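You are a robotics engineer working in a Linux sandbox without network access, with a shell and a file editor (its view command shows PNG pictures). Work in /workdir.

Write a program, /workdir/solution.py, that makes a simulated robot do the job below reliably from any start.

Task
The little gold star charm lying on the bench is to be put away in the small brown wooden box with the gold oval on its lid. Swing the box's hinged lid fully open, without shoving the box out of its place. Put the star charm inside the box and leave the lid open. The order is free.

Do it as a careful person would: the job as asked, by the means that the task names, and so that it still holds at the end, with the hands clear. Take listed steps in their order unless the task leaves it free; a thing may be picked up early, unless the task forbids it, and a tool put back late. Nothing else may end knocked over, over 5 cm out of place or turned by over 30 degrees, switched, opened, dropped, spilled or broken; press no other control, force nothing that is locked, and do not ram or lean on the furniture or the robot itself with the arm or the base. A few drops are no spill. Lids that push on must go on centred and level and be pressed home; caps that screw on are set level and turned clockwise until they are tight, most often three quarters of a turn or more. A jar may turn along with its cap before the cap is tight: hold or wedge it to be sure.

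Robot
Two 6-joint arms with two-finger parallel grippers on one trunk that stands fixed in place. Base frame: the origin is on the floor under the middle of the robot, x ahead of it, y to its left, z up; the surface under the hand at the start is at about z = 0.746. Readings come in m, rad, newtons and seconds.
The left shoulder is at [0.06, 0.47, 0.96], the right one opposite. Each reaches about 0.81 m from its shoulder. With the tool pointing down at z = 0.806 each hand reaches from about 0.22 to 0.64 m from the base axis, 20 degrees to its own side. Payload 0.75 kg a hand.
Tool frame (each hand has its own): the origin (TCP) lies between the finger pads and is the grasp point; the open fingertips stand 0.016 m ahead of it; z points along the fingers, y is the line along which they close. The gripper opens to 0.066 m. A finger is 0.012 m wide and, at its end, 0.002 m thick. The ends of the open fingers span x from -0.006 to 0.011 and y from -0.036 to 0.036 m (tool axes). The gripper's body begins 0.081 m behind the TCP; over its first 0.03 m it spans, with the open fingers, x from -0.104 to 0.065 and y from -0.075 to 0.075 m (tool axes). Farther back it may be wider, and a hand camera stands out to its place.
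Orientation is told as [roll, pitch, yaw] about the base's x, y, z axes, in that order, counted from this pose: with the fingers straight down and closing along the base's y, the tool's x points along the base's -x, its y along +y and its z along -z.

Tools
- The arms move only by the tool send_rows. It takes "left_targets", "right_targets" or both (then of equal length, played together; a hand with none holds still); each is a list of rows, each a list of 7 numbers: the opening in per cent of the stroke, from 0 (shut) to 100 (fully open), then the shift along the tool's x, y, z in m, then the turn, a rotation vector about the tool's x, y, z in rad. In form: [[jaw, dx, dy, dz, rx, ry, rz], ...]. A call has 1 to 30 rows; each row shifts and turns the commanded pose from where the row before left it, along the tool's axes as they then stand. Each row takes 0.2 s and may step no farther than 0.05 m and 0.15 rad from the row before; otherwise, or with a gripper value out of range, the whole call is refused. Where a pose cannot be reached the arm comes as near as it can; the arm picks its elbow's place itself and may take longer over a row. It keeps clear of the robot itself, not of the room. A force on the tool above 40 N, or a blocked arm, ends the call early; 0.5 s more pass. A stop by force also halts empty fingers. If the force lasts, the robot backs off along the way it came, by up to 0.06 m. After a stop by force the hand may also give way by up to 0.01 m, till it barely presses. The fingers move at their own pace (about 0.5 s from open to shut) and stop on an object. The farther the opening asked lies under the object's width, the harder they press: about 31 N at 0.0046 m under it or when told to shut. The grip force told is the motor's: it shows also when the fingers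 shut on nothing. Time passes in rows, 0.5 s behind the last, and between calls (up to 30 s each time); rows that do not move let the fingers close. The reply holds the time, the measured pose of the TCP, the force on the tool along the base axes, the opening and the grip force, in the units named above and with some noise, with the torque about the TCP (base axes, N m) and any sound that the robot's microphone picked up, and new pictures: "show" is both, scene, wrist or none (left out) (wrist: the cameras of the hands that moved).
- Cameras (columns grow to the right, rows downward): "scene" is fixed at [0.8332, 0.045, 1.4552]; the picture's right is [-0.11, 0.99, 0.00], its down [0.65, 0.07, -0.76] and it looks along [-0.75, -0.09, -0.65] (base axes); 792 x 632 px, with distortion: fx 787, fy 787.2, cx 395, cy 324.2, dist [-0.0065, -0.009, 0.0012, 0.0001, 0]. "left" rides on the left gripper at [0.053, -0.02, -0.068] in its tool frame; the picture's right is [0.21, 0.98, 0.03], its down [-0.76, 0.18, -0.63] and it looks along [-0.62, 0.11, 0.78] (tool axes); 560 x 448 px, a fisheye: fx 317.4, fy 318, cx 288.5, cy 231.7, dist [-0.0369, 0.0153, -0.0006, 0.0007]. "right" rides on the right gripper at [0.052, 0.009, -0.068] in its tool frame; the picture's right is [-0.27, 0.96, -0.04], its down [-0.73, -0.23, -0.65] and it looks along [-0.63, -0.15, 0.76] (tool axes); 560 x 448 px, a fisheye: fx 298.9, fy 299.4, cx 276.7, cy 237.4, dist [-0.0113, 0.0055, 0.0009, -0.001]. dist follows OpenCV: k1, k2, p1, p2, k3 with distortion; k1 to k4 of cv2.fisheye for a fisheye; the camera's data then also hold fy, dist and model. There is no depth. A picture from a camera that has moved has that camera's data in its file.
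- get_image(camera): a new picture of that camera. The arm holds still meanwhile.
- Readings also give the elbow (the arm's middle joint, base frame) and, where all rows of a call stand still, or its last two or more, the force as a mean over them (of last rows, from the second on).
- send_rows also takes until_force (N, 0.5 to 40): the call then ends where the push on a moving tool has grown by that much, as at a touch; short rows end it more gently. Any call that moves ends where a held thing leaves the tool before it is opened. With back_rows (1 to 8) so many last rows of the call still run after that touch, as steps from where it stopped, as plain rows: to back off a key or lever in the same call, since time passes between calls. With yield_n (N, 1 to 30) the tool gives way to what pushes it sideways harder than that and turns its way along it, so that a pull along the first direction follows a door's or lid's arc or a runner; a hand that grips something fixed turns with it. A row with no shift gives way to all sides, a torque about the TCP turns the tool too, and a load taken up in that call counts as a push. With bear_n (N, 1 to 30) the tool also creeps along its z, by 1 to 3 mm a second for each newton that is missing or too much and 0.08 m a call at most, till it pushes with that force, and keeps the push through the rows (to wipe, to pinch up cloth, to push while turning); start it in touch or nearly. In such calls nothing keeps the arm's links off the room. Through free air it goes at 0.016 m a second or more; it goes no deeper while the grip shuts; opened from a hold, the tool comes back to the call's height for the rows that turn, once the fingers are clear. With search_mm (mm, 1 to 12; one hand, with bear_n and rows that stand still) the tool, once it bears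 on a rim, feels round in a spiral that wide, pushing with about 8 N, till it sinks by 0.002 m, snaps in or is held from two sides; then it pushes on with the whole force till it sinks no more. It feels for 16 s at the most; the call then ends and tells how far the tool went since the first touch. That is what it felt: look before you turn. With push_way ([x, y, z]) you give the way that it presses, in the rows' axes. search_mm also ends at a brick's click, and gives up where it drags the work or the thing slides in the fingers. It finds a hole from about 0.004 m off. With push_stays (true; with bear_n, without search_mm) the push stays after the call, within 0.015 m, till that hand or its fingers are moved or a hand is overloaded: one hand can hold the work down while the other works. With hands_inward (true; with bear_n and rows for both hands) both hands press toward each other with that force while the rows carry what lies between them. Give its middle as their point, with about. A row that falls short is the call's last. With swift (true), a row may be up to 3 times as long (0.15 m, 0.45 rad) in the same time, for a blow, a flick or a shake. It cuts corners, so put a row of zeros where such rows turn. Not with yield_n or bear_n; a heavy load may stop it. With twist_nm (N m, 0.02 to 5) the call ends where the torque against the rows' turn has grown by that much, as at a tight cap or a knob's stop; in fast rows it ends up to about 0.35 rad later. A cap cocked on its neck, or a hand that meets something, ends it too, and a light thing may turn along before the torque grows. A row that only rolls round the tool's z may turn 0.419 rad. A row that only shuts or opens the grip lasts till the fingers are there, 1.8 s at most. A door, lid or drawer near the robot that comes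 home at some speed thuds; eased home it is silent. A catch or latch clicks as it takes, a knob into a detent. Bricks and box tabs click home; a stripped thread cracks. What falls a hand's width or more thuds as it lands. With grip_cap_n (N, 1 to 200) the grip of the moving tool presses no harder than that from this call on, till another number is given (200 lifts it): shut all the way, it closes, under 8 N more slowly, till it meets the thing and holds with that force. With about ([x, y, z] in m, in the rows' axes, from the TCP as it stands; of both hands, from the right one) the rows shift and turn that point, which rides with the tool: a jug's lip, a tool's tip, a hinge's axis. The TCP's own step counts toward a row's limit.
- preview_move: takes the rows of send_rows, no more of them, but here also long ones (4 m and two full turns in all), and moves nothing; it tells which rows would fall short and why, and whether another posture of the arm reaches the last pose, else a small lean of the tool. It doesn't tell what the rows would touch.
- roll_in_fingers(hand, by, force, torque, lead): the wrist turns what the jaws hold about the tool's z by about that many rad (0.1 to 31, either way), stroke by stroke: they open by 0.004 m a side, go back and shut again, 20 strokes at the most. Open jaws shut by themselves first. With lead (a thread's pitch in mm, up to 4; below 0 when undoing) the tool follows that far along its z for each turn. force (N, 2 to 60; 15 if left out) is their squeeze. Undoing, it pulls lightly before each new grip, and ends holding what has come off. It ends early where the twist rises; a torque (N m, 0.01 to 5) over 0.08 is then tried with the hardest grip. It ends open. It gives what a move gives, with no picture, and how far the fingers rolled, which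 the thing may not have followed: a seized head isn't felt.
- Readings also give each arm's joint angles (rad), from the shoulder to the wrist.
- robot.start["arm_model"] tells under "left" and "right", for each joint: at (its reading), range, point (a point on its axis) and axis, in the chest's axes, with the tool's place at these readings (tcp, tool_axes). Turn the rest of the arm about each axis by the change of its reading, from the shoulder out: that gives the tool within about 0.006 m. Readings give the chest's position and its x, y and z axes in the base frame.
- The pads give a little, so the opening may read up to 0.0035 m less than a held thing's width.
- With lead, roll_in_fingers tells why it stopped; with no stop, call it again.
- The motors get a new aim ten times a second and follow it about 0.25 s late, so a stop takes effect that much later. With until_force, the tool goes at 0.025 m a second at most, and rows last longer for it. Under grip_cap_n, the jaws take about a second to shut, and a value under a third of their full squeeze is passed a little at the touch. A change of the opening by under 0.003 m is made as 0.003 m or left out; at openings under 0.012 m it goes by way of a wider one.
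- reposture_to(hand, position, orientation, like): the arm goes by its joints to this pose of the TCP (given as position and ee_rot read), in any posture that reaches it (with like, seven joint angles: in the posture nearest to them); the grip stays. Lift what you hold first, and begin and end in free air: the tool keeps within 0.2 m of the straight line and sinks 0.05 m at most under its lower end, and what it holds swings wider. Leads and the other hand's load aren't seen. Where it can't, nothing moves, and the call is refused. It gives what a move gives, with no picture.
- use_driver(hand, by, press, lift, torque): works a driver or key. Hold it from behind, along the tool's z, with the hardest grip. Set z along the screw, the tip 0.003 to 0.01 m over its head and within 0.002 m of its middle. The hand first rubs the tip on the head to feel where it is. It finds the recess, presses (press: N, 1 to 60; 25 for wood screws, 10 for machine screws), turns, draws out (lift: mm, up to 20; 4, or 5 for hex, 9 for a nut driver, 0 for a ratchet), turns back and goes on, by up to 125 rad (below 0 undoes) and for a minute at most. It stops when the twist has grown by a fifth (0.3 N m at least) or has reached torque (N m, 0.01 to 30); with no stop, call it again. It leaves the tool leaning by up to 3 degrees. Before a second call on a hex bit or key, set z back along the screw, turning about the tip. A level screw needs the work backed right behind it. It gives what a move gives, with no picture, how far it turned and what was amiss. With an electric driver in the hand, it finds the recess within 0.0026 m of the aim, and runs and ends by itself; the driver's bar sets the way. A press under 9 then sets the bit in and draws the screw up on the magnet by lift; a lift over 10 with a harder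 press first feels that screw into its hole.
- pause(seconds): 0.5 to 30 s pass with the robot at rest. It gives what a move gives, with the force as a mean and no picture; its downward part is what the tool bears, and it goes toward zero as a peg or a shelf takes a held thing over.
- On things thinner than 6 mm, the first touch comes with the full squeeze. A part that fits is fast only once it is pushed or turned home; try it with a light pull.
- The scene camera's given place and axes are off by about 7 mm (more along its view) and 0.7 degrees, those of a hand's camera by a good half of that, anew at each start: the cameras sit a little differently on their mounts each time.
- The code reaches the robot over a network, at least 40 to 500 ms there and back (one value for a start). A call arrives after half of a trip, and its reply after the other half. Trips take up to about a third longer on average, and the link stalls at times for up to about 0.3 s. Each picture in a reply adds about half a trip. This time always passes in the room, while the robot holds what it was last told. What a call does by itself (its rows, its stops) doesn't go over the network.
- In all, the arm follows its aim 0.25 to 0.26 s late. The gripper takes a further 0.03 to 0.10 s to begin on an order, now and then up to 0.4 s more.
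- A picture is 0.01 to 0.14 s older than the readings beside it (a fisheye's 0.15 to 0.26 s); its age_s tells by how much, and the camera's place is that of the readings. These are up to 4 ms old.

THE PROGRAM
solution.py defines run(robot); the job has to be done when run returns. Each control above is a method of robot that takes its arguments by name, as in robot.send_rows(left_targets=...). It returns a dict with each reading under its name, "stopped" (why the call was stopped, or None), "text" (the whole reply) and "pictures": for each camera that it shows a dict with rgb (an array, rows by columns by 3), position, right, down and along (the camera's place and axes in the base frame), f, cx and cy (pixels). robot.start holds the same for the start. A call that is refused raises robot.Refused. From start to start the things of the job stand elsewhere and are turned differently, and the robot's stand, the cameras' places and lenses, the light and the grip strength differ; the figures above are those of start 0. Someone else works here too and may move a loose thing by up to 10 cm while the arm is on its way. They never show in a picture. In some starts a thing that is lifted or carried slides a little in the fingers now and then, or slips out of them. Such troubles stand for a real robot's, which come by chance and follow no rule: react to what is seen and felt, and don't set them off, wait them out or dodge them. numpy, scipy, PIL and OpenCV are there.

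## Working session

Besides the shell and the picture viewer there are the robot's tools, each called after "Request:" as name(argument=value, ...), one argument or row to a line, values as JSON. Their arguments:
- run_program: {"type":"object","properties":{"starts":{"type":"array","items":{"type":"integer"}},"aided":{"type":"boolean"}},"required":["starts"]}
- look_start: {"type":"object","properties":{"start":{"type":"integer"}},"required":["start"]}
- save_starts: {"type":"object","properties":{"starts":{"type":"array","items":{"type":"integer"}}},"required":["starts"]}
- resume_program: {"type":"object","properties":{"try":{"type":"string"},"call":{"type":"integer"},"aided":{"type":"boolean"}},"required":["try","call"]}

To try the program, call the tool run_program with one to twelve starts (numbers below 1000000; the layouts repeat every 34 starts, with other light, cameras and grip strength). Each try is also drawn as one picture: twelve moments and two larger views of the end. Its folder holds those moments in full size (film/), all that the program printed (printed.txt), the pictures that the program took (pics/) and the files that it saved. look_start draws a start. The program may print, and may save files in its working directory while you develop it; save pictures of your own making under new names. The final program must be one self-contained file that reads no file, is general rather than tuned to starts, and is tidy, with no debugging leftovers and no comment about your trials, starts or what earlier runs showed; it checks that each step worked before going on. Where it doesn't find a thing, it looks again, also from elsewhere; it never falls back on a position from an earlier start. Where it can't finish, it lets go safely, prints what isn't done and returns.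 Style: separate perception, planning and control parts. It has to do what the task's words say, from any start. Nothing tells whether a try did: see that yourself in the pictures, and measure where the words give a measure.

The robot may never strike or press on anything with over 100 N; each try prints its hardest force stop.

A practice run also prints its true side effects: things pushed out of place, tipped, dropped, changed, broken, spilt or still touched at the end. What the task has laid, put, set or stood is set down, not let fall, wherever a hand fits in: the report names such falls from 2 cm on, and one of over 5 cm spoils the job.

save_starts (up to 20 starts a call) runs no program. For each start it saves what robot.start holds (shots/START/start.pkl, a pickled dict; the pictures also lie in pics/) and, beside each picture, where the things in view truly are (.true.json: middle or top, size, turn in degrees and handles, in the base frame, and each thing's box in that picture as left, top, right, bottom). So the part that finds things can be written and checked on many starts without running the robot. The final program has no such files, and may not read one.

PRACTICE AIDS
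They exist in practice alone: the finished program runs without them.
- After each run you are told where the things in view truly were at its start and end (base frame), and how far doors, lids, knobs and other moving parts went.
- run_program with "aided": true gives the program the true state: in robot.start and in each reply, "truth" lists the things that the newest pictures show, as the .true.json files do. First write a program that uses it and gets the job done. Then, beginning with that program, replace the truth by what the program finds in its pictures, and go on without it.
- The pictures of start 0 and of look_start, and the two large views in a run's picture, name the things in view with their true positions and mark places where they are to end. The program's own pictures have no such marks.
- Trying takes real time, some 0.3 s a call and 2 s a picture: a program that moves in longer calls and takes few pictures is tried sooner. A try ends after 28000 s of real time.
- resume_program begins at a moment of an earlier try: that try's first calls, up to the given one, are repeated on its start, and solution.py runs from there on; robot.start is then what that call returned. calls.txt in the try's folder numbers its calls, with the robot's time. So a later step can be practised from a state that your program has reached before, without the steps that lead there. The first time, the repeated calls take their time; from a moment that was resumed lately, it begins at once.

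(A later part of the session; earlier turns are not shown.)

```bash
cd /workdir && cat src/12_box.py src/13_star.py src/14_track.py
```

```text
# ---- the box. Its frame stands on the bench under its middle, with x toward the tab.
#      The lid's frame lies in the hinge.

BODY = np.array([-0.0425, -0.06, 0.0]), np.array([0.0425, 0.06, 0.062])
HINGE = np.array([-0.0425, 0.0, 0.064])
LID = np.array([0.0, -0.0602, -0.002]), np.array([0.0853, 0.0602, 0.0083])
TAB = np.array([0.085, -0.007, 0.0]), np.array([0.095, 0.007, 0.004])
CRANK = np.array([0.056, 0.015, 0.026]), np.array([0.076, 0.023, 0.034])
OVAL = np.array([0.0225, 0.036])
DOT = np.array([0.0062, 0.0066])
ROUNDING = {"body": 0.0006, "lid": 0.0033, "tab": 0.001}
FULLY_OPEN = np.radians(100)


@dataclass(frozen=True)
class Box:
    pose: Pose
    angle: float  # of the lid
    score: float = 0.0  # share of the model's edges that the picture bore out

    @property
    def front(self):
        return self.pose.axes[:, 0]

    @property
    def side(self):
        return self.pose.axes[:, 1]

    @property
    def lid(self):
        return self.pose @ Pose(HINGE, turn([0, -self.angle, 0]))

    @property
    def tab(self):
        return self.lid.to_world((TAB[0] + TAB[1]) / 2)

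    @property
    def yaw(self):
        return np.arctan2(self.front[1], self.front[0])

    def blocks(self):
        lid = self.lid
        return {"body": Block(self.pose, *BODY), "lid": Block(lid, *LID), "tab": Block(lid, *TAB)}

    def nudged(self, step):
        return Box(self.pose.nudged(step), self.angle + step[6])


def outline_edges(block, eye, rounding, spacing, kind):
    """Points on the outline of a cuboid with rounded edges."""
    low, high = block.low + rounding, block.high - rounding
    local_eye = block.pose.to_local(eye)
    facing = np.array([local_eye < low, local_eye > high])
    parts = []
    for k, a, b in itertools.product(range(3), (0, 1), (0, 1)):
        i, j = (k + 1) % 3, (k + 2) % 3
        if facing[a, i] == facing[b, j]:
            continue
        count = max(1, int((high[k] - low[k]) / spacing))
        points = np.empty((count, 3))
        points[:, i], points[:, j] = (low, high)[a][i], (low, high)[b][j]
        points[:, k] = low[k] + (high[k] - low[k]) * (np.arange(count) + 0.5) / count
        outward = unit(np.cross(np.eye(3)[k], points[0] - local_eye))
        outward *= np.sign(outward @ (points[0] - (low + high) / 2))
        parts.append(Edges.of(block.pose.to_world(points + rounding * outward), block.pose.axes[:, k],
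                              block.pose.axes @ outward, kind))
    return Edges.join(parts)


def inlay_edges(lid, radii, count, kind):
    """Points on a gold ellipse in the middle of the lid's top."""
    t = np.arange(count) * 2 * np.pi / count
    outward = np.column_stack([radii[0] * np.cos(t), radii[1] * np.sin(t), 0 * t])
    along = np.column_stack([-radii[0] * np.sin(t), radii[1] * np.cos(t), 0 * t])
    middle = [(LID[0][0] + LID[1][0]) / 2, 0, LID[1][2]]
    return Edges.of(lid.to_world(outward + middle), unit(along) @ lid.axes.T, unit(outward) @ lid.axes.T, kind)


def box_edges(picture, box):
    """The edges of the box that this picture should show."""
    eye, blocks, lid = picture.pose.origin, box.blocks(), box.lid
    parts = []
    for name, block in blocks.items():
        edges = outline_edges(block, eye, ROUNDING[name], 0.002 if name == "tab" else 0.004, name)
        beside = edges.points + 0.002 * edges.outward
        keep = np.ones(len(beside), bool)
        for other in blocks.keys() - {name}:
            keep &= blocks[other].entry(eye, beside) > (1.02 if name == "tab" else 1e3)
        parts.append(edges[keep])
    if unit(lid.to_local(eye) - LID[1] * [0.5, 0, 1])[2] > 0.25:
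        parts += [inlay_edges(lid, OVAL, 48, "oval"), inlay_edges(lid, DOT, 12, "dot")]
    edges = Edges.join(parts)
    return edges[picture.shows(picture.project(edges.points))]


def box_edge_strength(picture, box):
    """How to tell the box's edges: wood against the rest, gold lines on wood, the tab's rim."""
    green = np.ascontiguousarray(picture.rgb[..., 1:].mean(2))
    line = max(2.0, 0.0015 * picture.pixels_per_metre(box.lid.origin))

    def strength_of(across, kinds):
        contrast = np.linalg.norm(across(picture.rgb, 1) - across(picture.rgb, -1), axis=-1)
        sharp = np.sqrt(contrast / 0.05)
        wood = np.clip((across(picture.red, -2.5) - across(picture.red, 2.5)) / 0.08, 0, 1)
        oval = (across(green, 0) - np.maximum(across(green, -line), across(green, line))) / 0.03
        dot = (across(green, -1) - across(green, 1)) / 0.04
        kinds = kinds[:, None]
        return np.select([kinds == "oval", kinds == "dot", kinds == "tab"], [oval, dot, sharp], wood * sharp)

    return strength_of


def fit_box(picture, guess, spread):
    """Pull a guess of the box onto the picture's edges."""
    state = np.zeros(7)
    strength_of = box_edge_strength(picture, guess)
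    close_up = picture.pixels_per_metre(guess.tab) > 2800
    for reach in (26, 18) * int(close_up) + (12, 8, 5, 3, 2.5):
        box = guess.nudged(state)
        edges = box_edges(picture, box)
        if len(edges.points) < 25:
            return replace(guess, score=0.0)
        found, normals, _, strength = seek_edges(picture, edges, strength_of, reach)
        on_body = (edges.kinds == "body")[:, None]
        local = np.where(on_body, box.pose.to_local(edges.points), box.lid.to_local(edges.points))

        def misses_of(step):
            moved = guess.nudged(step)
            points = np.where(on_body, moved.pose.to_world(local), moved.lid.to_world(local))
            return ((picture.project(points) - found) * normals).sum(1)

        weights = np.clip(strength, 0, 1)
        state = robust_fit(misses_of, weights, state, spread, 0.45 * reach)
    expected = len(weights) + 10 - 0.7 * sample(picture.glare, picture.project(edges.points)).sum()
    score = (weights * np.exp(-0.5 * (misses_of(state) / 1.2) ** 2)).sum() / expected
    box = guess.nudged(state)
    return replace(box, score=float(score + min(0.0, box.angle + 0.03)))


def wood_map(picture, shrink):
    """A small map: +1 on wood, -1 on other things, about 0 where the robot or glare may hide the box."""
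    wood = np.clip((picture.red - 0.11) / 0.05, -1, 1)
    wood[picture.glare > 0.5] = -0.1
    wood[((picture.light < 0.33) & (wood < 0.5)) | (picture.hidden > 0.5)] = 0
    return cv2.resize(wood, None, fx=1 / shrink, fy=1 / shrink, interpolation=cv2.INTER_AREA)


def slide_onto_wood(picture, wood, shrink, box, slack):
    """Move a guess across the view, by up to slack (m), to where its silhouette covers most wood."""
    middle = box.pose.to_world([0, 0, 0.05])
    room = int(min(slack * picture.pixels_per_metre(middle), 150) / shrink) + 1
    shape = np.zeros((wood.shape[0] + 2 * room, wood.shape[1] + 2 * room), np.uint8)
    for name in ("body", "lid"):
        corners = box.blocks()[name].corners()
        pixels = picture.project((corners[:, None] + corners[None]).reshape(-1, 3) / 2)
        cv2.fillConvexPoly(shape, cv2.convexHull((16 * (pixels / shrink + room - 0.4)).astype(np.int32)), 1, shift=4)
    x, y, w, h = cv2.boundingRect(shape)
    if w == 0:
        return -np.inf, box
    window = np.pad(wood, 2 * room)[y:y + h + 2 * room, x:x + w + 2 * room]
    cover = cv2.matchTemplate(window, shape[y:y + h, x:x + w].astype(np.float32), cv2.TM_CCORR)
    _, best, _, place = cv2.minMaxLoc(cover)
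    pixel = picture.project(middle) + (np.array(place) - room) * shrink
    moved = picture.pose.origin + picture.ray(pixel) * np.linalg.norm(middle - picture.pose.origin)
    if abs(moved[2] - middle[2]) > 0.01 and picture.ray(pixel)[2] < -0.6:
        moved = picture.on_level(pixel, middle[2])
    return best, replace(box, pose=box.pose.shifted(moved - middle))


def best_box(picture, guesses, slack, spread, tries):
    """The best fit from the first guess and from those whose silhouettes suit the picture most."""
    shrink = 4 if picture.fisheye else 2
    wood = wood_map(picture, shrink)
    slid = sorted((slide_onto_wood(picture, wood, shrink, g, slack) for g in guesses), key=lambda s: -s[0])
    fits = [fit_box(picture, box, spread) for box in guesses[:1] + [box for _, box in slid[:tries]]]
    return max(fits, key=lambda box: box.score, default=None)


def brass_evidence(picture, box):
    """How clearly the tab and the crank's shaft stand out where this guess has them."""
    blocks = box.blocks()
    evidence = 0.0
    for frame, middle, aside in ((box.lid, [0.0915, 0, 0.004], 0.015), (box.pose, [0.066, 0.019, 0.03], 0.012)):
        points = frame.to_world(np.array(middle) + np.outer([0, -aside, aside], [0, 1, 0]))
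        pixels = picture.project(points)
        covered = min(blocks[name].entry(picture.pose.origin, points[:1])[0] for name in ("body", "lid")) < 1
        if picture.shows(pixels).all() and not covered:
            gold, left, right = sample(picture.yellow - picture.red, pixels)
            evidence += np.clip(gold - max(left, right), -0.1, 0.4)
    return evidence


def right_way_round(picture, box, spread):
    """A shut box has the same outline from both sides: choose the side that has the tab."""
    if box.angle > 0.35:
        return box
    turned = Box(box.pose @ upright(np.zeros(3), np.pi), 0.0)
    return max((box, fit_box(picture, turned, spread)), key=lambda b: b.score + brass_evidence(picture, b))


def box_spread(tilt, lid=0.25):
    """How far off a guess may be, given the doubt (rad) about the camera's tilt and the lid's angle."""
    return np.array([0.03, 0.03, 0.015, tilt, tilt, 0.2, lid])


def upright(origin, yaw):
    return Pose(np.asarray(origin, float), turn(yaw * UP))


def on_bench(point):
    return bool((point[:2] > BENCH_LOW).all() and (point[:2] < BENCH_HIGH).all())


def find_box(picture, spread, yaws, angles):
    """Search the whole picture for the box, near one of these yaws and with its lid near one of these angles."""
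    mask = cv2.morphologyEx((picture.red > 0.12).astype(np.uint8), cv2.MORPH_OPEN, np.ones((5, 5), np.uint8))
    _, _, stats, middles = cv2.connectedComponentsWithStats(mask)
    guesses = []
    for area, pixel in zip(stats[1:, cv2.CC_STAT_AREA], middles[1:]):
        middle = picture.on_level(pixel, BENCH_Z + 0.04)
        if on_bench(middle) and area > 0.003 * picture.pixels_per_metre(middle) ** 2:
            guesses += [Box(upright(middle - 0.04 * UP, yaw), angle) for yaw in yaws for angle in angles]
    return best_box(picture, guesses, 0.04, spread, 16)


def discover_box(picture):
    """Find the box with nothing known of it."""
    spread = box_spread(0.07 if picture.fisheye else 0.01)
    for angles in ((0.03, 0.25), (0.6, 1.1, FULLY_OPEN)):
        box = find_box(picture, spread, np.radians(np.arange(0, 360, 12)), angles)
        if box and box.score > 0.4:
            return right_way_round(picture, box, spread)
    return None


def refind_box(picture, box, spread):
    """Look for the box where it last was, else in the whole picture."""
    guesses = [box.nudged(np.array([0, 0, rise, 0, 0, yaw, 0])) for yaw in (0, -0.08, 0.08) for rise in (0, -0.012, 0.012)]
    seen = best_box(picture, guesses, 0.05, spread, 4)
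    enough = 0.52 - 0.4 * picture.glare.mean()
    if seen.score < enough:
        seen = find_box(picture, spread, box.yaw + np.linspace(-1.2, 1.2, 13), [box.angle])
    return seen if seen and seen.score >= enough else None


# ---- the star

STAR_RADII = np.array([0.0142, 0.007])  # to its points and to its notches
STAR_HEIGHT = 0.006
POINT_TO_POINT = 2 * np.pi / 5


@dataclass(frozen=True)
class Star:
    middle: np.ndarray
    yaw: float  # of one of its points
    score: float = 0.0  # how well the picture matched its silhouette


def plane_grid(low, high, z, cell):
    return np.stack(np.meshgrid(*(np.arange(a, b + cell / 2, cell) for a, b in zip(low, high)), z), -1)[:, :, 0]


def gold_map(picture, grid):
    """How golden the picture is at the points of a grid, and where it shows them."""
    pixels = picture.project(grid)
    shown = picture.shows(pixels)
    gold = np.clip(sample(picture.yellow, pixels) / 0.35, -0.2, 1) * shown
    return gold.astype(np.float32), shown


def star_silhouette(view, yaw, size, cell, half):
    """The star as it shows on the level through its middle, when seen along the view."""
    corners = np.array([size * STAR_RADII[k % 2] * heading(yaw + k * POINT_TO_POINT / 2)[:2] for k in range(10)])
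    shape = np.zeros((3 * (2 * half + 1),) * 2, np.uint8)
    for height in np.linspace(-0.4, 0.4, 7) * STAR_HEIGHT:
        outline = (corners + height * view[:2] / view[2]) / cell
        cv2.fillPoly(shape, [np.round(16 * (3 * (outline + half) + 1)).astype(np.int32)], 255, shift=4)
    return cv2.resize(shape.astype(np.float32) / 255, None, fx=1 / 3, fy=1 / 3, interpolation=cv2.INTER_AREA)


def fit_star(picture, near):
    """Match the star's silhouette around this point."""
    cell, half, slack = 0.0007, 28, 10
    grid = plane_grid(near[:2] - cell * (half + slack), near[:2] + cell * (half + slack), near[2], cell)
    gold, _ = gold_map(picture, grid)
    view, blur = near - picture.pose.origin, 1.0 / (cell * picture.pixels_per_metre(near))

    def match(yaw, size):
        shape = cv2.GaussianBlur(star_silhouette(view, yaw, size, cell, half), (0, 0), blur)
        _, score, _, (column, row) = cv2.minMaxLoc(cv2.matchTemplate(gold, shape, cv2.TM_CCOEFF_NORMED))
        return Star(grid[row + half, column + half], yaw, score)

    rough = [match(yaw, 1.0) for yaw in np.arange(8) * POINT_TO_POINT / 8]
    best, worst = max(rough, key=lambda s: s.score), min(rough, key=lambda s: s.score)
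    fits = [match(best.yaw + step, size) for step in np.linspace(-0.08, 0.08, 5) for size in (0.9, 1.0, 1.1)]
    star = max(fits, key=lambda s: s.score)
    return star, best.score - worst.score


def find_stars(picture, z, low=BENCH_LOW, high=BENCH_HIGH):
    """What looks like the star on this part of the level z, the likeliest first."""
    cell = 0.002
    grid = plane_grid(low, high, z + STAR_HEIGHT / 2, cell)
    gold, _ = gold_map(picture, grid)
    spots = cv2.GaussianBlur(gold, (0, 0), 0.005 / cell) - cv2.GaussianBlur(gold, (0, 0), 0.014 / cell)
    peaks = (spots > 0.08) & (spots == cv2.dilate(spots, np.ones((9, 9), np.uint8)))
    stars = [fit_star(picture, near) for near in grid[peaks][np.argsort(-spots[peaks])[:12]]]
    return sorted(stars, key=lambda star: -star[0].score - star[1])


# ---- keeping track

ZERO_SPREAD = [0.025, 0.015, 0.015, 0.07, 0.04, 0.04]  # how far each joint may stand from its reading


class BoxTracker:
    """A Kalman filter over the box's place and the joints' true zeros, fed by the hand cameras."""

    def __init__(self, models, box):
        self.models = models
        self.box = replace(box, pose=upright(box.pose.origin, box.yaw))
        self.covariance = np.diag(np.r_[ZERO_SPREAD, ZERO_SPREAD, 0.012, 0.012, 0.01, 0.015] ** 2)
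        self.calibrated = set()

    def update(self, hand, joints, seen):
        model, first = self.models[hand], 6 * HANDS.index(hand)
        middle = Pose(seen.pose.to_local(seen.lid.to_world(LID[1] * [0.5, 0, 1])), np.eye(3))
        in_hand = model.pose_at(joints).inverse() @ seen.pose @ middle
        place, drift = self.box.pose, [0.002, 0.002, 0.0005, 0.015]
        allowed = 1.0 if hand in self.calibrated else 4.0
        if (np.linalg.norm(level(seen.pose.origin - place.origin)) > 0.012 * allowed
                or seen.front @ self.box.front < np.cos(0.08 * allowed)):
            place, drift = upright(level(seen.pose.origin) + place.origin * UP, seen.yaw), [0.1, 0.1, 0.0005, 0.5]
        self.covariance += np.diag(np.r_[np.full(12, 0.0015), drift] ** 2)
        whitening = np.linalg.inv(np.linalg.cholesky(self.covariance))

        def place_after(step):
            return place.nudged(np.r_[step[12:15], 0, 0, step[15]])

        def misses(step):
            by_hand, by_box = model.pose_at(joints + step[first:first + 6]) @ in_hand, place_after(step) @ middle
            return np.r_[whitening @ step, (by_hand.origin - by_box.origin) / 0.0004,
                         rotvec_of(by_hand.axes @ by_box.axes.T) / 0.01]

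        fit = least_squares(misses, np.zeros(16), method="lm")
        self.covariance = np.linalg.inv(fit.jac.T @ fit.jac)
        model.zeros = model.zeros + fit.x[first:first + 6]
        self.box = replace(seen, pose=place_after(fit.x))
        self.calibrated.add(hand)
```

```bash
cd /workdir && cat src/20_kin.py src/21_plan.py
```

```text
# ================================================================== planning
# A hand's pose is that of its fingertips: the tool's axes, set midway between the fingers' ends.

TIP_IN_TOOL = Pose(FINGERTIP, np.eye(3))
STROKE = 0.066
FORCE_LIMIT = 40  # the reading at which the robot ends a move
HAND_PARTS = [([-0.038, -0.077, -0.125], [0.038, 0.077, -0.079]),  # the fingers' rail
              ([-0.107, -0.023, -0.145], [-0.030, 0.023, -0.084]),  # the housing on its back
              ([-0.035, -0.035, -0.230], [0.035, 0.035, -0.125])]   # the wrist
LINK_RADIUS = 0.04


def tool_axes(camera_side, pointing):
    """Tool axes whose z points this way and whose x, the camera's side, is nearest to that way."""
    z = unit(pointing)
    y = unit(np.cross(z, camera_side))
    return np.column_stack([np.cross(y, z), y, z])


def backed_off(pose, distance):
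    return pose.shifted(-distance * pose.axes[:, 2])


def between(a, b, step=0.02, angle_step=0.1):
    """Poses along the straight way from a to b, without a."""
    way = a.step_to(b)
    count = int(max(np.linalg.norm(way[:3]) / step, np.linalg.norm(way[3:]) / angle_step)) + 1
    return [a.nudged(way * k / count) for k in range(1, count + 1)]


def skin(low, high, spacing=0.02):
    """Points on the faces of a cuboid."""
    grid = np.array(list(itertools.product(*(np.linspace(a, b, int((b - a) / spacing) + 2)
                                             for a, b in zip(low, high)))))
    return grid[(np.isclose(grid, low) | np.isclose(grid, high)).any(1)]


class ArmModel:
    """An arm's kinematics and shape, and how far each joint truly stands from where it is read.

    Joints: the waist's heading, the upper arm's lean, the elbow's bend, the wrist's roll, pitch and roll.
    """

    def __init__(self, start, hand, camera):
        told = start["arm_model"][hand]
        shoulder, elbow, wrist = np.array(told["point"])[[1, 3, 5]]
        self.hand = hand
        self.shoulder = np.array(start["chest position"]) + shoulder
        self.upper, self.fore = np.linalg.norm(elbow - shoulder), np.linalg.norm(wrist - elbow)
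        self.wrist_to_tip = FINGERTIP + UP * np.linalg.norm(told["tcp"] - wrist)
        self.most_pitch, self.most_roll = np.array(told["range"])[5:, 1]
        self.zeros = np.zeros(6)
        self.parts = HAND_PARTS + [([0.03, camera[1] - 0.018, -0.11], camera + [0.015, 0.018, 0.013])]
        self.bulk = np.vstack([skin(*part) for part in self.parts]) - FINGERTIP
        self.finger = np.vstack([finger_section(0, 1, back) for back in np.arange(0, 0.096, 0.005)]) - FINGERTIP

    def elbow(self, joints):
        return self.shoulder + self.upper * (np.sin(joints[1]) * heading(joints[0]) + np.cos(joints[1]) * UP)

    def forward(self, joints):
        forearm = Rotation.from_euler("ZY", [joints[0], joints[1] + joints[2]]).as_matrix()
        axes = forearm @ Rotation.from_euler("ZYZ", joints[3:]).as_matrix()
        return Pose(self.elbow(joints) + self.fore * forearm[:, 2] + axes @ self.wrist_to_tip, axes)

    def inverse(self, pose):
        """Beyond reach, the elbow's bend comes out as zero."""
        x, y, z = pose.to_world(-self.wrist_to_tip) - self.shoulder
        a, b = self.upper, self.fore
        bend = np.arccos(np.clip((x * x + y * y + z * z - a * a - b * b) / (2 * a * b), -1, 1))
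        lean = np.arctan2(np.hypot(x, y), z) - np.arctan2(b * np.sin(bend), a + b * np.cos(bend))
        waist = np.arctan2(y, x)
        wrist = Rotation.from_euler("ZY", [waist, lean + bend]).as_matrix().T @ pose.axes
        return np.array([waist, lean, bend, np.arctan2(wrist[1, 2], wrist[0, 2]),
                         np.arccos(np.clip(wrist[2, 2], -1, 1)), np.arctan2(wrist[2, 1], -wrist[2, 0])])

    def pose_at(self, joints):
        """The true pose at these readings of the joints."""
        return self.forward(joints + self.zeros)

    def joints_for(self, pose):
        return self.inverse(pose) - self.zeros

    def slopes(self, joints):
        """How the hand shifts (rows 0 to 2) and turns (rows 3 to 5) with each joint."""
        here = self.pose_at(joints)
        return np.column_stack([here.step_to(self.pose_at(joints + step)) for step in 1e-4 * np.eye(6)]) / 1e-4

    def leeway(self, joints):
        """How far (rad) the arm is from being stretched, from a straight wrist and from its stops."""
        _, _, bend, twist, pitch, roll = joints
        return np.array([bend - 0.15, 2.6 - bend, 1.9 - abs(twist), pitch - 0.15,
                         self.most_pitch - pitch, self.most_roll - abs(roll)])

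    def strain(self, pose):
        """A cost that grows as the leeway shrinks; inf where too little is left for corrections."""
        leeway = self.leeway(self.joints_for(pose))
        return np.inf if leeway.min() < 0.17 else float(((0.25 / leeway) ** 2).sum())

    def hand_points(self, width):
        finger = self.finger + [0, width / 2, 0]
        return np.vstack([finger, finger * [1, -1, 1], self.bulk])

    def clearance(self, pose, width, obstacles):
        """The least room around the arm, less what a point is uncertain by so far from the fingertips."""
        local = self.hand_points(width)
        links = np.linspace(pose.to_world(-self.wrist_to_tip), self.elbow(self.inverse(pose)), 12)
        points = np.vstack([pose.to_world(local), links])
        margins = np.r_[0.09 * (np.linalg.norm(local[:, [0, 2]], axis=1) - 0.035),
                        np.full(len(links), LINK_RADIUS + 0.02)]
        return float(min((obstacle.distance(points) - margins).min() for obstacle in obstacles))

    def blocks(self, pose, width):
        """The arm as an obstacle to the other one."""
        tool = pose @ TIP_IN_TOOL.inverse()
        blocks = [Block(tool, *map(np.array, part)) for part in self.parts]
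        for back in (0.0, 0.032, 0.064):
            corners = np.vstack([finger_section(width, side, back + k) for side in (-1, 1) for k in (0, 0.032)])
            blocks.append(Block(tool, corners.min(0), corners.max(0)))
        elbow = self.elbow(self.inverse(pose))
        for end in (self.shoulder, pose.to_world(-self.wrist_to_tip)):
            frame = Pose(elbow, tool_axes(UP + level(elbow - end), end - elbow))
            blocks.append(Block(frame, np.full(3, -LINK_RADIUS), LINK_RADIUS + UP * np.linalg.norm(end - elbow)))
        return blocks


# ---- what is in the way

WORLD = Pose(np.zeros(3), np.eye(3))
PLATFORM = Block(WORLD, np.array([-0.3, -0.62, 0.7]), np.array([0.19, 0.62, 0.838]))  # the robot's own
CRANK_SWEEP = np.array([0.04, -0.024, 0.006]), np.array([0.078, 0.024, 0.04])
WALL, FLOOR = 0.005, 0.03
FIGURE = np.array([-0.013, -0.015, FLOOR]), np.array([0.013, 0.015, 0.057])  # stands in the box's middle


def surroundings(box):
    bench = Block(WORLD, np.array([0.15, -2, 0]), np.array([2, 2, box.pose.origin[2]]))
    return [bench, PLATFORM]


def obstacles_with(box):
    blocks = box.blocks()
    return surroundings(box) + [blocks["body"], blocks["lid"], Block(box.pose, *CRANK_SWEEP)]


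def crowding(clearance, wanted):
    return np.inf if clearance < 0 else 3 * max(0.0, 1 - clearance / wanted) ** 2


def cramping(model, pose, width, box):
    """A cost for coming near the bench or the platform, or low over the bench's back, where other things stand."""
    x, _, z = (pose.to_world(model.bulk) - box.pose.origin[2] * UP).T
    lowness = np.clip((x - 0.38) / 0.08, 0, 1) * np.clip((0.15 - z) / 0.06, 0, None) ** 2
    return 3 * lowness.max() + crowding(model.clearance(pose, width, surroundings(box)), 0.02)


def cheapest(options, rough_cost, extra_cost):
    """The option whose two costs add up least, and that sum; the extra one is slow to work out."""
    best, least = None, np.inf
    for cost, option in sorted(((rough_cost(o), o) for o in options), key=lambda pair: pair[0]):
        if cost >= least:
            break
        cost += extra_cost(option)
        if cost < least:
            best, least = option, cost
    return best, least


def leaning_axes(leans, headings=12, rolls=8):
    """Tool axes that point down with these leans, all around and rolled every way."""
    for lean in leans:
        for way, roll in itertools.product(range(headings if lean else 1), range(rolls)):
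            yield (turn(lean * heading(2 * np.pi * way / headings))
                   @ tool_axes(heading(2 * np.pi * roll / rolls), -UP))


def lean_of(pose):
    return float(np.arccos(np.clip(-pose.axes[2, 2], -1, 1)))


# ---- ways through the air

def rest_pose(model):
    side = np.sign(model.shoulder[1])
    return Pose(np.array([0.37, 0.44 * side, BENCH_Z + 0.29]), tool_axes([-1, 0, 0], -UP))


def plan_view(model, target, distance, obstacles):
    """A pose whose fingers point at the target from this far, so that the camera sees it between them."""
    poses = (backed_off(Pose(target, axes), distance) for axes in leaning_axes((0, 0.2, 0.4, 0.6, 0.8)))
    return cheapest(poses, lambda pose: model.strain(pose) + 3 * lean_of(pose) ** 2 + 0.2 * pose.axes[0, 0],
                    lambda pose: crowding(model.clearance(pose, STROKE, obstacles) - 0.01, 0.03))[0]


def plan_route(model, start, goal, width, obstacles):
    """Joint angles that lead from one pose to another, arching over what is in the way; None if none do."""
    a, b = model.joints_for(start), model.joints_for(goal)
    share = np.linspace(0, 1, int(np.abs(b - a).max() / 0.08) + 10)[1:, None]
    wanted = min(0.03, *(model.clearance(pose, width, obstacles) - 0.003 for pose in (start, goal)))
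    best, most = None, min(wanted, 0.0) - 0.002
    for arch in (0, 0.08, 0.16, 0.28, 0.42):
        way = a + share * (b - a) + arch * np.sqrt(np.abs(np.sin(np.pi * share))) * [0, -1, 0, 0, 0.3, 0]
        clearance = min(model.clearance(model.pose_at(joints), width, obstacles) for joints in way)
        if clearance >= wanted:
            return way
        if clearance > most:
            best, most = way, clearance
    return best


# ---- the lid

PINCH = np.array([0.0915, 0.0, 0.002])  # in the lid's frame
TAB_OPENING = 0.036
APPROACH = 0.04
WALL_TOUCH = np.array([0.037, 0.06, 0.045])  # in the box's frame
MOST_TWIST = 0.17


@dataclass(frozen=True)
class Stroke:
    """A pinch on the tab's two sides, with which the hand turns along with the lid for a stretch."""
    hand: str
    camera_side: int  # 1: the camera is on the box's front side
    slant: float      # the hand's lean along the hinge ...
    lean: float       # ... and toward the box's front, as it takes the tab
    begin: float      # the lid's angles
    end: float

    def pose(self, box, angle):
        """The hand's pose at this angle of the lid."""
        axes = turn([0, self.begin - angle, 0]) @ turn([self.slant, 0, 0]) @ turn([0, self.lean, 0])
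        axes = box.pose.axes @ axes @ tool_axes([self.camera_side, 0, 0], -UP)
        return Pose(replace(box, angle=angle).lid.to_world(PINCH) + axes @ [0.001 * self.camera_side, 0, 0.003], axes)

    def awkwardness(self):
        """Slanted jaws hold worse, and fingers square to the lid may graze its front edge."""
        return 25 * self.slant ** 2 + 12 * max(0.0, 0.5 - self.lean - self.begin) ** 2 + 0.5 * (self.camera_side < 0)


def strokes(hands, begin, ends):
    leans = [lean for lean in np.arange(-0.3, 1.06, 0.125) if 0.15 < lean + begin < 2.2]
    for hand, side, slant, lean, end in itertools.product(hands, (1, -1), (0, -0.15, 0.15, -0.3, 0.3), leans, ends):
        yield Stroke(hand, side, slant, lean, begin, end)


def plan_stroke(models, box, poses):
    """The next stroke toward the lid's stop: a long one, by a hand that has little to turn from its pose."""
    way = FULLY_OPEN + 0.01 - box.angle

    def stages(stroke):
        on_arc = [stroke.pose(box, angle) for angle in np.linspace(stroke.begin, stroke.end, 4)]
        return on_arc + [backed_off(on_arc[0], APPROACH), backed_off(on_arc[-1], APPROACH)]

    def effort(stroke):
        to_turn = np.linalg.norm(rotvec_of(poses[stroke.hand].axes.T @ stroke.pose(box, box.angle).axes))
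        return (max(models[stroke.hand].strain(pose) + lean_of(pose) ** 2 for pose in stages(stroke))
                + stroke.awkwardness() + 0.7 * way / (stroke.end - stroke.begin) + 0.1 * to_turn)

    def tightness(stroke):
        return max(cramping(models[stroke.hand], pose, TAB_OPENING, box) for pose in stages(stroke))

    return cheapest(strokes(models, box.angle, box.angle + way / np.array([1, 2, 3, 5])), effort, tightness)[0]


@dataclass(frozen=True)
class Straddle:
    """A wide grip with one finger on the tab and the other's tip on a side wall of the box.

    Twisting it lifts the lid out of its catch, with no pull on the box. The fingers' ends are too close
    together for it, so they reach well below the tab, which thus meets a wider gap.
    """
    hand: str
    camera_side: int
    wall: int  # the side of the box, along its y

    def pose(self, box, swing=0.11, out=0.0, aside=0.0, up=0.0):
        """The hand's pose in the grip; or swung otherwise, with the wall's finger out, aside and up from there."""
        rear = 2 if self.camera_side > 0 else 1
        lean = np.arctan(abs(FINGER_FLARE[rear, 0])) + 0.02
        axes = (Rotation.from_euler("ZXY", [self.wall * swing, self.wall * 0.09, lean]).as_matrix()
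                @ tool_axes([self.camera_side, 0, 0], -UP))
        corner = finger_section(STROKE, -self.wall * self.camera_side, 0)[rear] - FINGERTIP
        place = (WALL_TOUCH + [out, aside, up]) * [1, self.wall, 1]
        return box.pose @ Pose(place - axes @ corner, axes)

    def before_box(self, box, up):
        return self.pose(box, -0.01, 0.012, -0.002 - 0.2 * min(up, 0.03), up)

    def way_in(self, box):
        """The one finger comes to lean on the tab, then the other swings in around the box's corner."""
        return [self.pose(box, -0.01, 0.011, 0.0035), self.pose(box, 0.05, 0.0045, 0.0035), self.pose(box, aside=0.0025)]

    def axis(self, box):
        return -self.wall * box.front

    def twisted(self, box, pose, angle):
        return pose.turned_about(pose.to_world([0, -self.wall * self.camera_side * STROKE / 2, 0]), angle * self.axis(box))

    def twist_of(self, pose):
        """How far the tab's finger has been turned up above the other."""
        return np.arcsin(self.wall * self.camera_side * pose.axes[2, 1])

    def swung_out(self, box, pose):
        """Turned about the tab till the other finger is off the wall."""
        return pose.turned_about(box.tab, -0.15 * self.wall * UP)

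    def way_out(self, box, pose):
        """From wherever the grip has got to: off the wall, then off the tab."""
        drift = pose.to_world(self.pose(box).to_local(box.tab)) - box.tab
        off_wall = self.way_in(box)[0].shifted(level(drift) + max(drift[2], 0.002) * UP)
        return [off_wall, off_wall.shifted(0.012 * box.front - 0.007 * self.wall * box.side + 0.003 * UP)]


@dataclass(frozen=True)
class Hold:
    """Shut fingertips set on the lid just in front of the hinge, where pressing holds the box but not the lid."""
    hand: str
    axes: np.ndarray
    end: int  # of the hinge, along the box's y

    def pose(self, box):
        corners = (np.vstack([finger_section(0, side, 0) for side in (-1, 1)]) - FINGERTIP) @ self.axes.T
        lowest = np.average(corners, axis=0, weights=np.exp(-corners[:, 2] / 0.0005))
        return Pose(box.lid.to_world([0.006, 0.05 * self.end, LID[1][2]]) - lowest, self.axes)


def firmest_press(joints):
    """The most force (N) to press down with, such that friction on top of it stays under the robot's limit."""
    friction = 8 + 10 / np.sin(joints[2] / 2 + 1e-6)
    return float(np.sqrt(np.clip((FORCE_LIMIT - 2) ** 2 - friction ** 2, 0, 25 ** 2)))


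def plan_unlatch(models, box):
    """A straddle for one hand and a hold for the other, clear of each other; None if there are none."""
    def cost_of(hand, poses, width):
        cost = max(models[hand].strain(pose) for pose in poses)
        return cost if np.isinf(cost) else cost + cramping(models[hand], poses[0], width, box)

    pairs = []
    for (twister, holder), wall in itertools.product((HANDS, HANDS[::-1]), (1, -1)):
        twists, holds = [], []
        for straddle in (Straddle(twister, 1, wall), Straddle(twister, -1, wall)):
            pose = straddle.pose(box)
            poses = [pose, straddle.before_box(box, APPROACH), straddle.twisted(box, pose, MOST_TWIST)]
            twists.append((cost_of(twister, poses, STROKE), straddle, models[twister].blocks(pose, STROKE)))
        for axes in leaning_axes((0, 0.2, 0.4, 0.6, 0.8, 1.0)) if min(t[0] for t in twists) < np.inf else ():
            hold = Hold(holder, axes, -wall)
            pose = hold.pose(box)
            weakness = 0.4 * (25 - firmest_press(models[holder].inverse(pose)))
            cost = cost_of(holder, [pose, backed_off(pose, APPROACH)], 0) + lean_of(pose) ** 2 + weakness
            holds.append((cost, hold, pose))
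        pairs += itertools.product(*([o for o in options if np.isfinite(o[0])] for options in (twists, holds)))

    def closeness(pair):
        (_, _, blocks), (_, hold, pose) = pair
        return crowding(models[hold.hand].clearance(pose, 0, blocks), 0.025)

    pair, _ = cheapest(pairs, lambda pair: pair[0][0] + pair[1][0], closeness)
    return pair and (pair[0][1], pair[1][1])
```

```bash
cd /workdir && cat src/30_arm.py src/40_job.py
```

```text
# =================================================================== control

# Per joint: how far the aim leads it on average, and how much more or less when it moves up or down.
OFFSET = np.array([0.0, -0.0065, -0.0005, 0.0, 0.0, 0.0])
PLAY = np.array([0.003, 0.0175, 0.0075, 0.004, 0.004, 0.0035])
STIFFNESS = np.array([160, 230, 250, 35, 35, 10])
SWAY = np.array([0.008, 0.012, 0.026, 0.02, 0.02, 0.02])
STRETCHED = 0.8  # the elbow's bend
AIM_NOISE = np.array([0.0005] * 3 + [0.0045] * 3)  # of the pose that the motors are told


class Setback(Exception):
    """A step has not worked."""


class Friction:
    """A Kalman filter over the joints' offset and play, which change as the arm moves."""

    def __init__(self):
        self.state = np.r_[OFFSET, PLAY]
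        self.covariance = self.doubt = np.diag(np.r_[0.4 * PLAY, 0.25 * PLAY] ** 2)

    def lead(self, way):
        return self.state[:6] + way * self.state[6:]

    def learn(self, way, lead, distance, noise):
        self.covariance = self.covariance + min(1.0, distance / 1.5) * (self.doubt - self.covariance)
        moved = way != 0
        slopes = np.hstack([np.eye(6), np.diag(way)])[moved]
        noise = (noise + np.diag(0.06 * PLAY) ** 2)[np.ix_(moved, moved)]
        gain = self.covariance @ slopes.T @ np.linalg.inv(slopes @ self.covariance @ slopes.T + noise)
        self.state = self.state + gain @ (lead - self.lead(way))[moved]
        self.covariance = self.covariance - gain @ slopes @ self.covariance


class Arm:
    """Moves one soft arm accurately, by leading each joint by what its friction takes."""

    def __init__(self, robot, hand, arms):
        self.robot, self.hand, self.arms = robot, hand, arms
        self.width = self.opening = robot.start[hand + "_width"]
        picture = Picture(robot.start["pictures"][hand])
        picture = picture.seen_from(self._tool(robot.start).inverse() @ picture.pose)
        self.camera, _ = fit_camera_mount(picture, self.width)
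        self.model = ArmModel(robot.start, hand, self.camera.origin)
        self.aim = self.joints = self.model.inverse(self._tool(robot.start) @ TIP_IN_TOOL)
        self.friction = Friction()

    @property
    def pose(self):
        return self.model.pose_at(self.joints)

    def blocks(self):
        return self.model.blocks(self.pose, self.width)

    def _tool(self, reply):
        axes = Rotation.from_euler("xyz", reply[self.hand + "_ee_rot"]).as_matrix() @ np.diag([-1.0, 1.0, -1.0])
        return Pose(np.array(reply[self.hand + "_position"]), axes)

    def read(self, reply):
        """Take in a reply; False if the robot has given up this hand's aim."""
        self.joints = self.model.inverse(self._tool(reply) @ TIP_IN_TOOL)
        self.width, self.load = reply[self.hand + "_width"], np.array(reply[self.hand + "_force"])
        self.torque = np.array(reply[self.hand + "_wrist_torque"])
        self.stop = reply["stopped"] or ""
        kept = not self.stop and f"{self.hand} hand out of reach" not in reply["text"]
        if not kept:
            self.aim = self.joints
        return kept

    def _play(self, aims, **options):
        """Lead the joints through these aims and let them come to rest; False if the robot stops short."""
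        tools = [self.model.forward(aim) @ TIP_IN_TOOL.inverse() for aim in [self.aim, *aims, aims[-1]]]
        tools = tools[:1] + [pose for a, b in zip(tools, tools[1:]) for pose in between(a, b, 0.049, 0.149)]
        steps = [a.inverse() @ b for a, b in zip(tools, tools[1:])]
        jaw = min(100.0, 100 * self.opening / STROKE)
        rows = [np.r_[jaw, step.origin, rotvec_of(step.axes)].tolist() for step in steps]
        for first in range(0, len(rows), 30):
            reply = self.robot.send_rows(**{self.hand + "_targets": rows[first:first + 30]}, **options)
            kept = {hand: arm.read(reply) for hand, arm in self.arms.items()}
            if not kept[self.hand]:
                return False
        self.aim = aims[-1]
        return True

    def _send(self, aims, **options):
        """Play the aims. In a far-stretched arm mere friction reads like a collision, so such an arm goes on."""
        for _ in range(4):
            if self._play(aims, **options):
                return
            if self.joints[2] > STRETCHED or "force" not in self.stop:
                break
            aims = aims[np.linalg.norm(np.array(aims) - self.joints, axis=1).argmin():]
        raise Setback(f"the {self.hand} hand was stopped: {self.stop or 'out of reach'}")

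    def _aim_noise(self, joints):
        """The covariance of the joints' aims."""
        root = np.linalg.solve(self.model.slopes(joints), np.diag(AIM_NOISE))
        return root @ root.T

    def follow(self, route, free=True):
        """Go through these joint angles. A free move, touching nothing, also tells the joints' friction."""
        route = np.vstack([self.joints, route])
        steps = np.diff(route, axis=0)
        ways = np.sign(np.vstack([steps[0], steps]))
        self._send(route + self.friction.lead(ways))
        noise = self._aim_noise(self.joints)
        last_stretch = (steps * np.cumprod(ways[:0:-1] == ways[-1], axis=0)[::-1]).sum(0)
        clear = free & (last_stretch ** 2 > 2 * np.diag(noise))
        self.friction.learn(ways[-1] * clear, self.aim - self.joints, np.abs(steps[:, :5]).sum(0).max(), noise)

    def limber(self):
        """Sway a little, to learn the joints' friction in this posture."""
        sway = np.array([[1, -1, -1, 1, 1, 1], [0, 0, -2, 0, 2, 0], [-1, 1, -1, 1, 1, -1], [0] * 6]) * SWAY
        for joints in self.joints + sway:
            self.follow([joints])

    def glide(self, poses, step=0.01, free=True):
        """Go in straight lines through these poses, by this much in each row."""
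        stops = [self.pose, *poses]
        route = [self.model.joints_for(pose) for a, b in zip(stops, stops[1:]) for pose in between(a, b, step, 0.06)]
        least = min(0.0, self.model.leeway(self.joints).min())
        if min(self.model.leeway(joints).min() for joints in route) < least:
            raise Setback(f"the {self.hand} hand cannot reach that far")
        self.follow(route, free)

    def settle(self, pose, tolerance=0.0013):
        for _ in range(4):
            off = self.pose.inverse() @ pose
            if np.abs(off.origin).max() < tolerance and np.linalg.norm(rotvec_of(off.axes)) < 0.03:
                return
            self.glide([pose])

    def travel(self, goal, obstacles):
        route = plan_route(self.model, self.pose, goal, max(self.width, self.opening), obstacles)
        if route is None:
            raise Setback(f"the {self.hand} hand finds no free way")
        self.follow(route)

    def _wind_up(self, force, torque=(0, 0, 0)):
        """How far the aim has to lie beyond the joints for the fingertips to bear with this force and torque."""
        return np.r_[force, torque] @ self.model.slopes(self.joints) / STIFFNESS

    def _ease_to(self, aim):
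        self._send(np.linspace(self.aim, aim, int(np.abs(aim - self.aim).max() / 0.025) + 2)[1:])

    def urge(self, start, goal, force, torque):
        """Go on from about the start to the goal, bearing on the work with this force and torque."""
        joints = self.model.joints_for(goal)
        way = np.clip((joints - self.model.joints_for(start)) / 0.002, -1, 1)
        self._ease_to(joints + self.friction.lead(way) + self._wind_up(force, torque))

    def relax(self):
        self._ease_to(self.joints + self.friction.lead(0))

    def bear_down(self, force):
        """Press on what the fingertips touch, till the motors tell this force."""
        for _ in range(6):
            missing = force - self.load[2]
            if missing < 3:
                break
            self._ease_to(self.aim + self._wind_up(-min(10.0, 0.7 * missing) * UP))

    def set_jaws(self, opening, force=200):
        self.opening = opening
        self._send([self.aim], grip_cap_n=force)

    def look(self):
        picture = Picture(self.robot.get_image(camera=self.hand)["pictures"][self.hand])
        picture.hidden = finger_mask(picture.seen_from(self.camera), self.width)
        return picture.seen_from(self.pose @ TIP_IN_TOOL.inverse() @ self.camera)


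LATCHED_BELOW = np.radians(4.5)
OPEN_FROM = np.radians(97)


class Job:
    """The steps of the job; each raises a Setback where its check fails."""

    def __init__(self, robot):
        self.robot, self.arms = robot, {}
        for hand in HANDS:
            self.arms[hand] = Arm(robot, hand, self.arms)
        self.models = {hand: arm.model for hand, arm in self.arms.items()}
        self.tracker = BoxTracker(self.models, discover_box(Picture(robot.start["pictures"]["scene"])))
        self.unlatched = False

    @property
    def box(self):
        return self.tracker.box

    # ---- getting about

    def obstacles(self, arm):
        return obstacles_with(self.box) + self.arms[other_hand(arm.hand)].blocks()

    def travel(self, arm, goal, opening=None):
        arm.opening = arm.opening if opening is None else opening
        arm.travel(goal, self.obstacles(arm))

    def park(self, hand):
        arm = self.arms[hand]
        if np.linalg.norm(arm.pose.origin - rest_pose(arm.model).origin) > 0.05:
            self.travel(arm, rest_pose(arm.model))

    # ---- looking

    def sight_box(self, arm, lid_doubt=0.02, either_way=False):
        picture = arm.look()
        spread = box_spread(0.012 if arm.hand in self.tracker.calibrated else 0.07, lid_doubt)
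        seen = refind_box(picture, self.box, spread)
        if seen is None:
            raise Setback("the box is not in sight")
        self.tracker.update(arm.hand, arm.joints, right_way_round(picture, seen, spread) if either_way else seen)

    def survey_box(self, hand):
        arm = self.arms[hand]
        self.park(other_hand(hand))
        self.travel(arm, plan_view(arm.model, self.box.pose.to_world([0, 0, 0.07]), 0.11, self.obstacles(arm)), STROKE)
        self.sight_box(arm, 0.04, either_way=True)

    def home_in(self, arm, goal_of, far, near, opening, lid_doubt=0.02):
        """Go to goal_of(far), then to goal_of(near), with a look at the box from each."""
        before = self.box

        def look():
            self.sight_box(arm, lid_doubt)
            if np.linalg.norm(self.box.tab - before.tab) > 0.02:
                raise Setback("the box has moved")

        self.travel(arm, goal_of(far), opening)
        arm.limber()
        look()
        arm.settle(goal_of(near), 0.003)
        look()

    # ---- the lid

    def open_lid(self):
        if self.box.angle < LATCHED_BELOW and not self.unlatched:
            self.unlatch()
        for _ in range(7):
            if self.box.angle > OPEN_FROM:
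                return
            self.swing_lid()
        raise Setback("the lid does not open fully")

    def unlatch(self):
        """One hand holds the box down while the other lifts the lid out of its catch."""
        for hand in set(HANDS) - self.tracker.calibrated:
            self.survey_box(hand)
        self.tracker.box = replace(self.box, angle=0.0)
        plan = plan_unlatch(self.models, self.box)
        if plan is None:
            raise Setback("the hands cannot both reach the box")
        straddle, hold = plan
        twister, holder = self.arms[straddle.hand], self.arms[hold.hand]
        self.park(twister.hand)
        self.home_in(holder, lambda up: hold.pose(self.box).shifted(up * UP), 0.05, 0.012, 0, 0.003)
        self.home_in(twister, lambda up: straddle.before_box(self.box, up), 0.055, 0.036, STROKE, 0.003)
        twister.glide([straddle.before_box(self.box, 0.003)], 0.005)
        self.sight_box(twister, 0.003)
        shut_height = self.tab_height(twister)
        try:
            self.take_straddle(twister, straddle)
            holder.settle(hold.pose(self.box).shifted(0.006 * UP), 0.002)
            holder.glide([hold.pose(self.box).shifted(-0.003 * UP)], 0.002, free=False)
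            self.twist_lid_up(twister, holder, straddle)
        finally:
            twister.set_jaws(STROKE)
            twister.glide(straddle.way_out(self.box, twister.pose), 0.003, free=False)
            holder.relax()
            holder.glide([holder.pose.shifted(0.03 * UP)], 0.005, free=False)
        rise = self.tab_height(twister) - shut_height
        twister.glide([twister.pose.shifted(0.06 * UP)])
        if rise < 0.002:
            raise Setback("the lid's catch has not let go")
        self.tracker.box = replace(self.box, angle=rise / PINCH[0])
        self.unlatched = True

    def tab_height(self, arm):
        return fit_box(arm.look(), self.box, box_spread(0.005, 0.04)).tab[2]

    def take_straddle(self, arm, straddle):
        arm.settle(straddle.before_box(self.box, 0.003), 0.0015)
        arm.glide(straddle.way_in(self.box), 0.003)
        arm.set_jaws(STROKE - 0.01, GENTLE_GRIP)
        self.sight_box(arm, 0.003)
        wall_finger = [0, -straddle.wall * straddle.camera_side * STROKE / 2, 0]
        too_far_out = (arm.pose.to_world(wall_finger) - straddle.pose(self.box).to_world(wall_finger)) @ self.box.front
        if arm.width < STROKE - 0.005 or too_far_out > 0.004:
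            raise Setback("the fingers have missed the box")

    def twist_lid_up(self, twister, holder, straddle):
        """Twist till the tab has risen. The jaws may wedge by then, so they swing off the wall while still twisting."""
        box, axis, press = self.box, straddle.axis(self.box), firmest_press(holder.joints)
        sideways, swing = straddle.wall * box.side, straddle.wall * UP
        holder.bear_down(press)
        twister.set_jaws(STROKE - 0.01)
        grip, height = twister.pose, self.tab_height(twister)
        angle = torque = 0.0
        for _ in range(15):
            twister.urge(*(straddle.twisted(box, grip, angle + step) for step in (0, 0.012)),
                         1.5 * UP - 2 * sideways, max(torque - 0.2, 0.3) * axis + 0.25 * swing)
            holder.bear_down(press)
            angle, torque = straddle.twist_of(twister.pose) - straddle.twist_of(grip), -twister.torque @ axis
            if (torque > MOST_TORQUE or angle > MOST_TWIST or twister.width > STROKE + 0.0005
                    or (angle > 0.03 and self.tab_height(twister) > height + 0.0033)):
                break
        twister.set_jaws(STROKE)
        if twister.width > STROKE + 0.0001 or -twister.torque @ axis > 0.7:
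            twister.urge(twister.pose, straddle.swung_out(box, twister.pose),
                         1.5 * UP + 3 * sideways - 2 * box.front, 0.8 * axis - 0.4 * swing)

    def swing_lid(self):
        """Pinch the tab and carry the lid along its arc for one stroke."""
        stroke = plan_stroke(self.models, self.box, {hand: arm.pose for hand, arm in self.arms.items()})
        if stroke is None:
            raise Setback("no hand reaches the lid's tab")
        arm = self.arms[stroke.hand]
        if arm.hand not in self.tracker.calibrated:
            self.survey_box(arm.hand)
        self.park(other_hand(arm.hand))
        self.home_in(arm, lambda back: backed_off(stroke.pose(self.box, self.box.angle), back), APPROACH, 0.015, TAB_OPENING)
        box = self.box
        try:
            arm.glide([stroke.pose(box, box.angle)], 0.004, free=False)
            arm.set_jaws(0, GENTLE_GRIP)
            if arm.width < 0.012:
                raise Setback("the fingers have missed the tab")
            grip = stroke.pose(box, box.angle).inverse() @ arm.pose
            arm.glide([stroke.pose(box, angle) @ grip for angle in np.arange(stroke.end, box.angle, -0.05)[::-1]])
            self.tracker.box = replace(box, angle=stroke.end)
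        finally:
            arm.set_jaws(TAB_OPENING)
            arm.glide([backed_off(arm.pose, APPROACH)])
        self.sight_box(arm, 0.1)


GENTLE_GRIP = 8
MOST_TORQUE = 2.6
```

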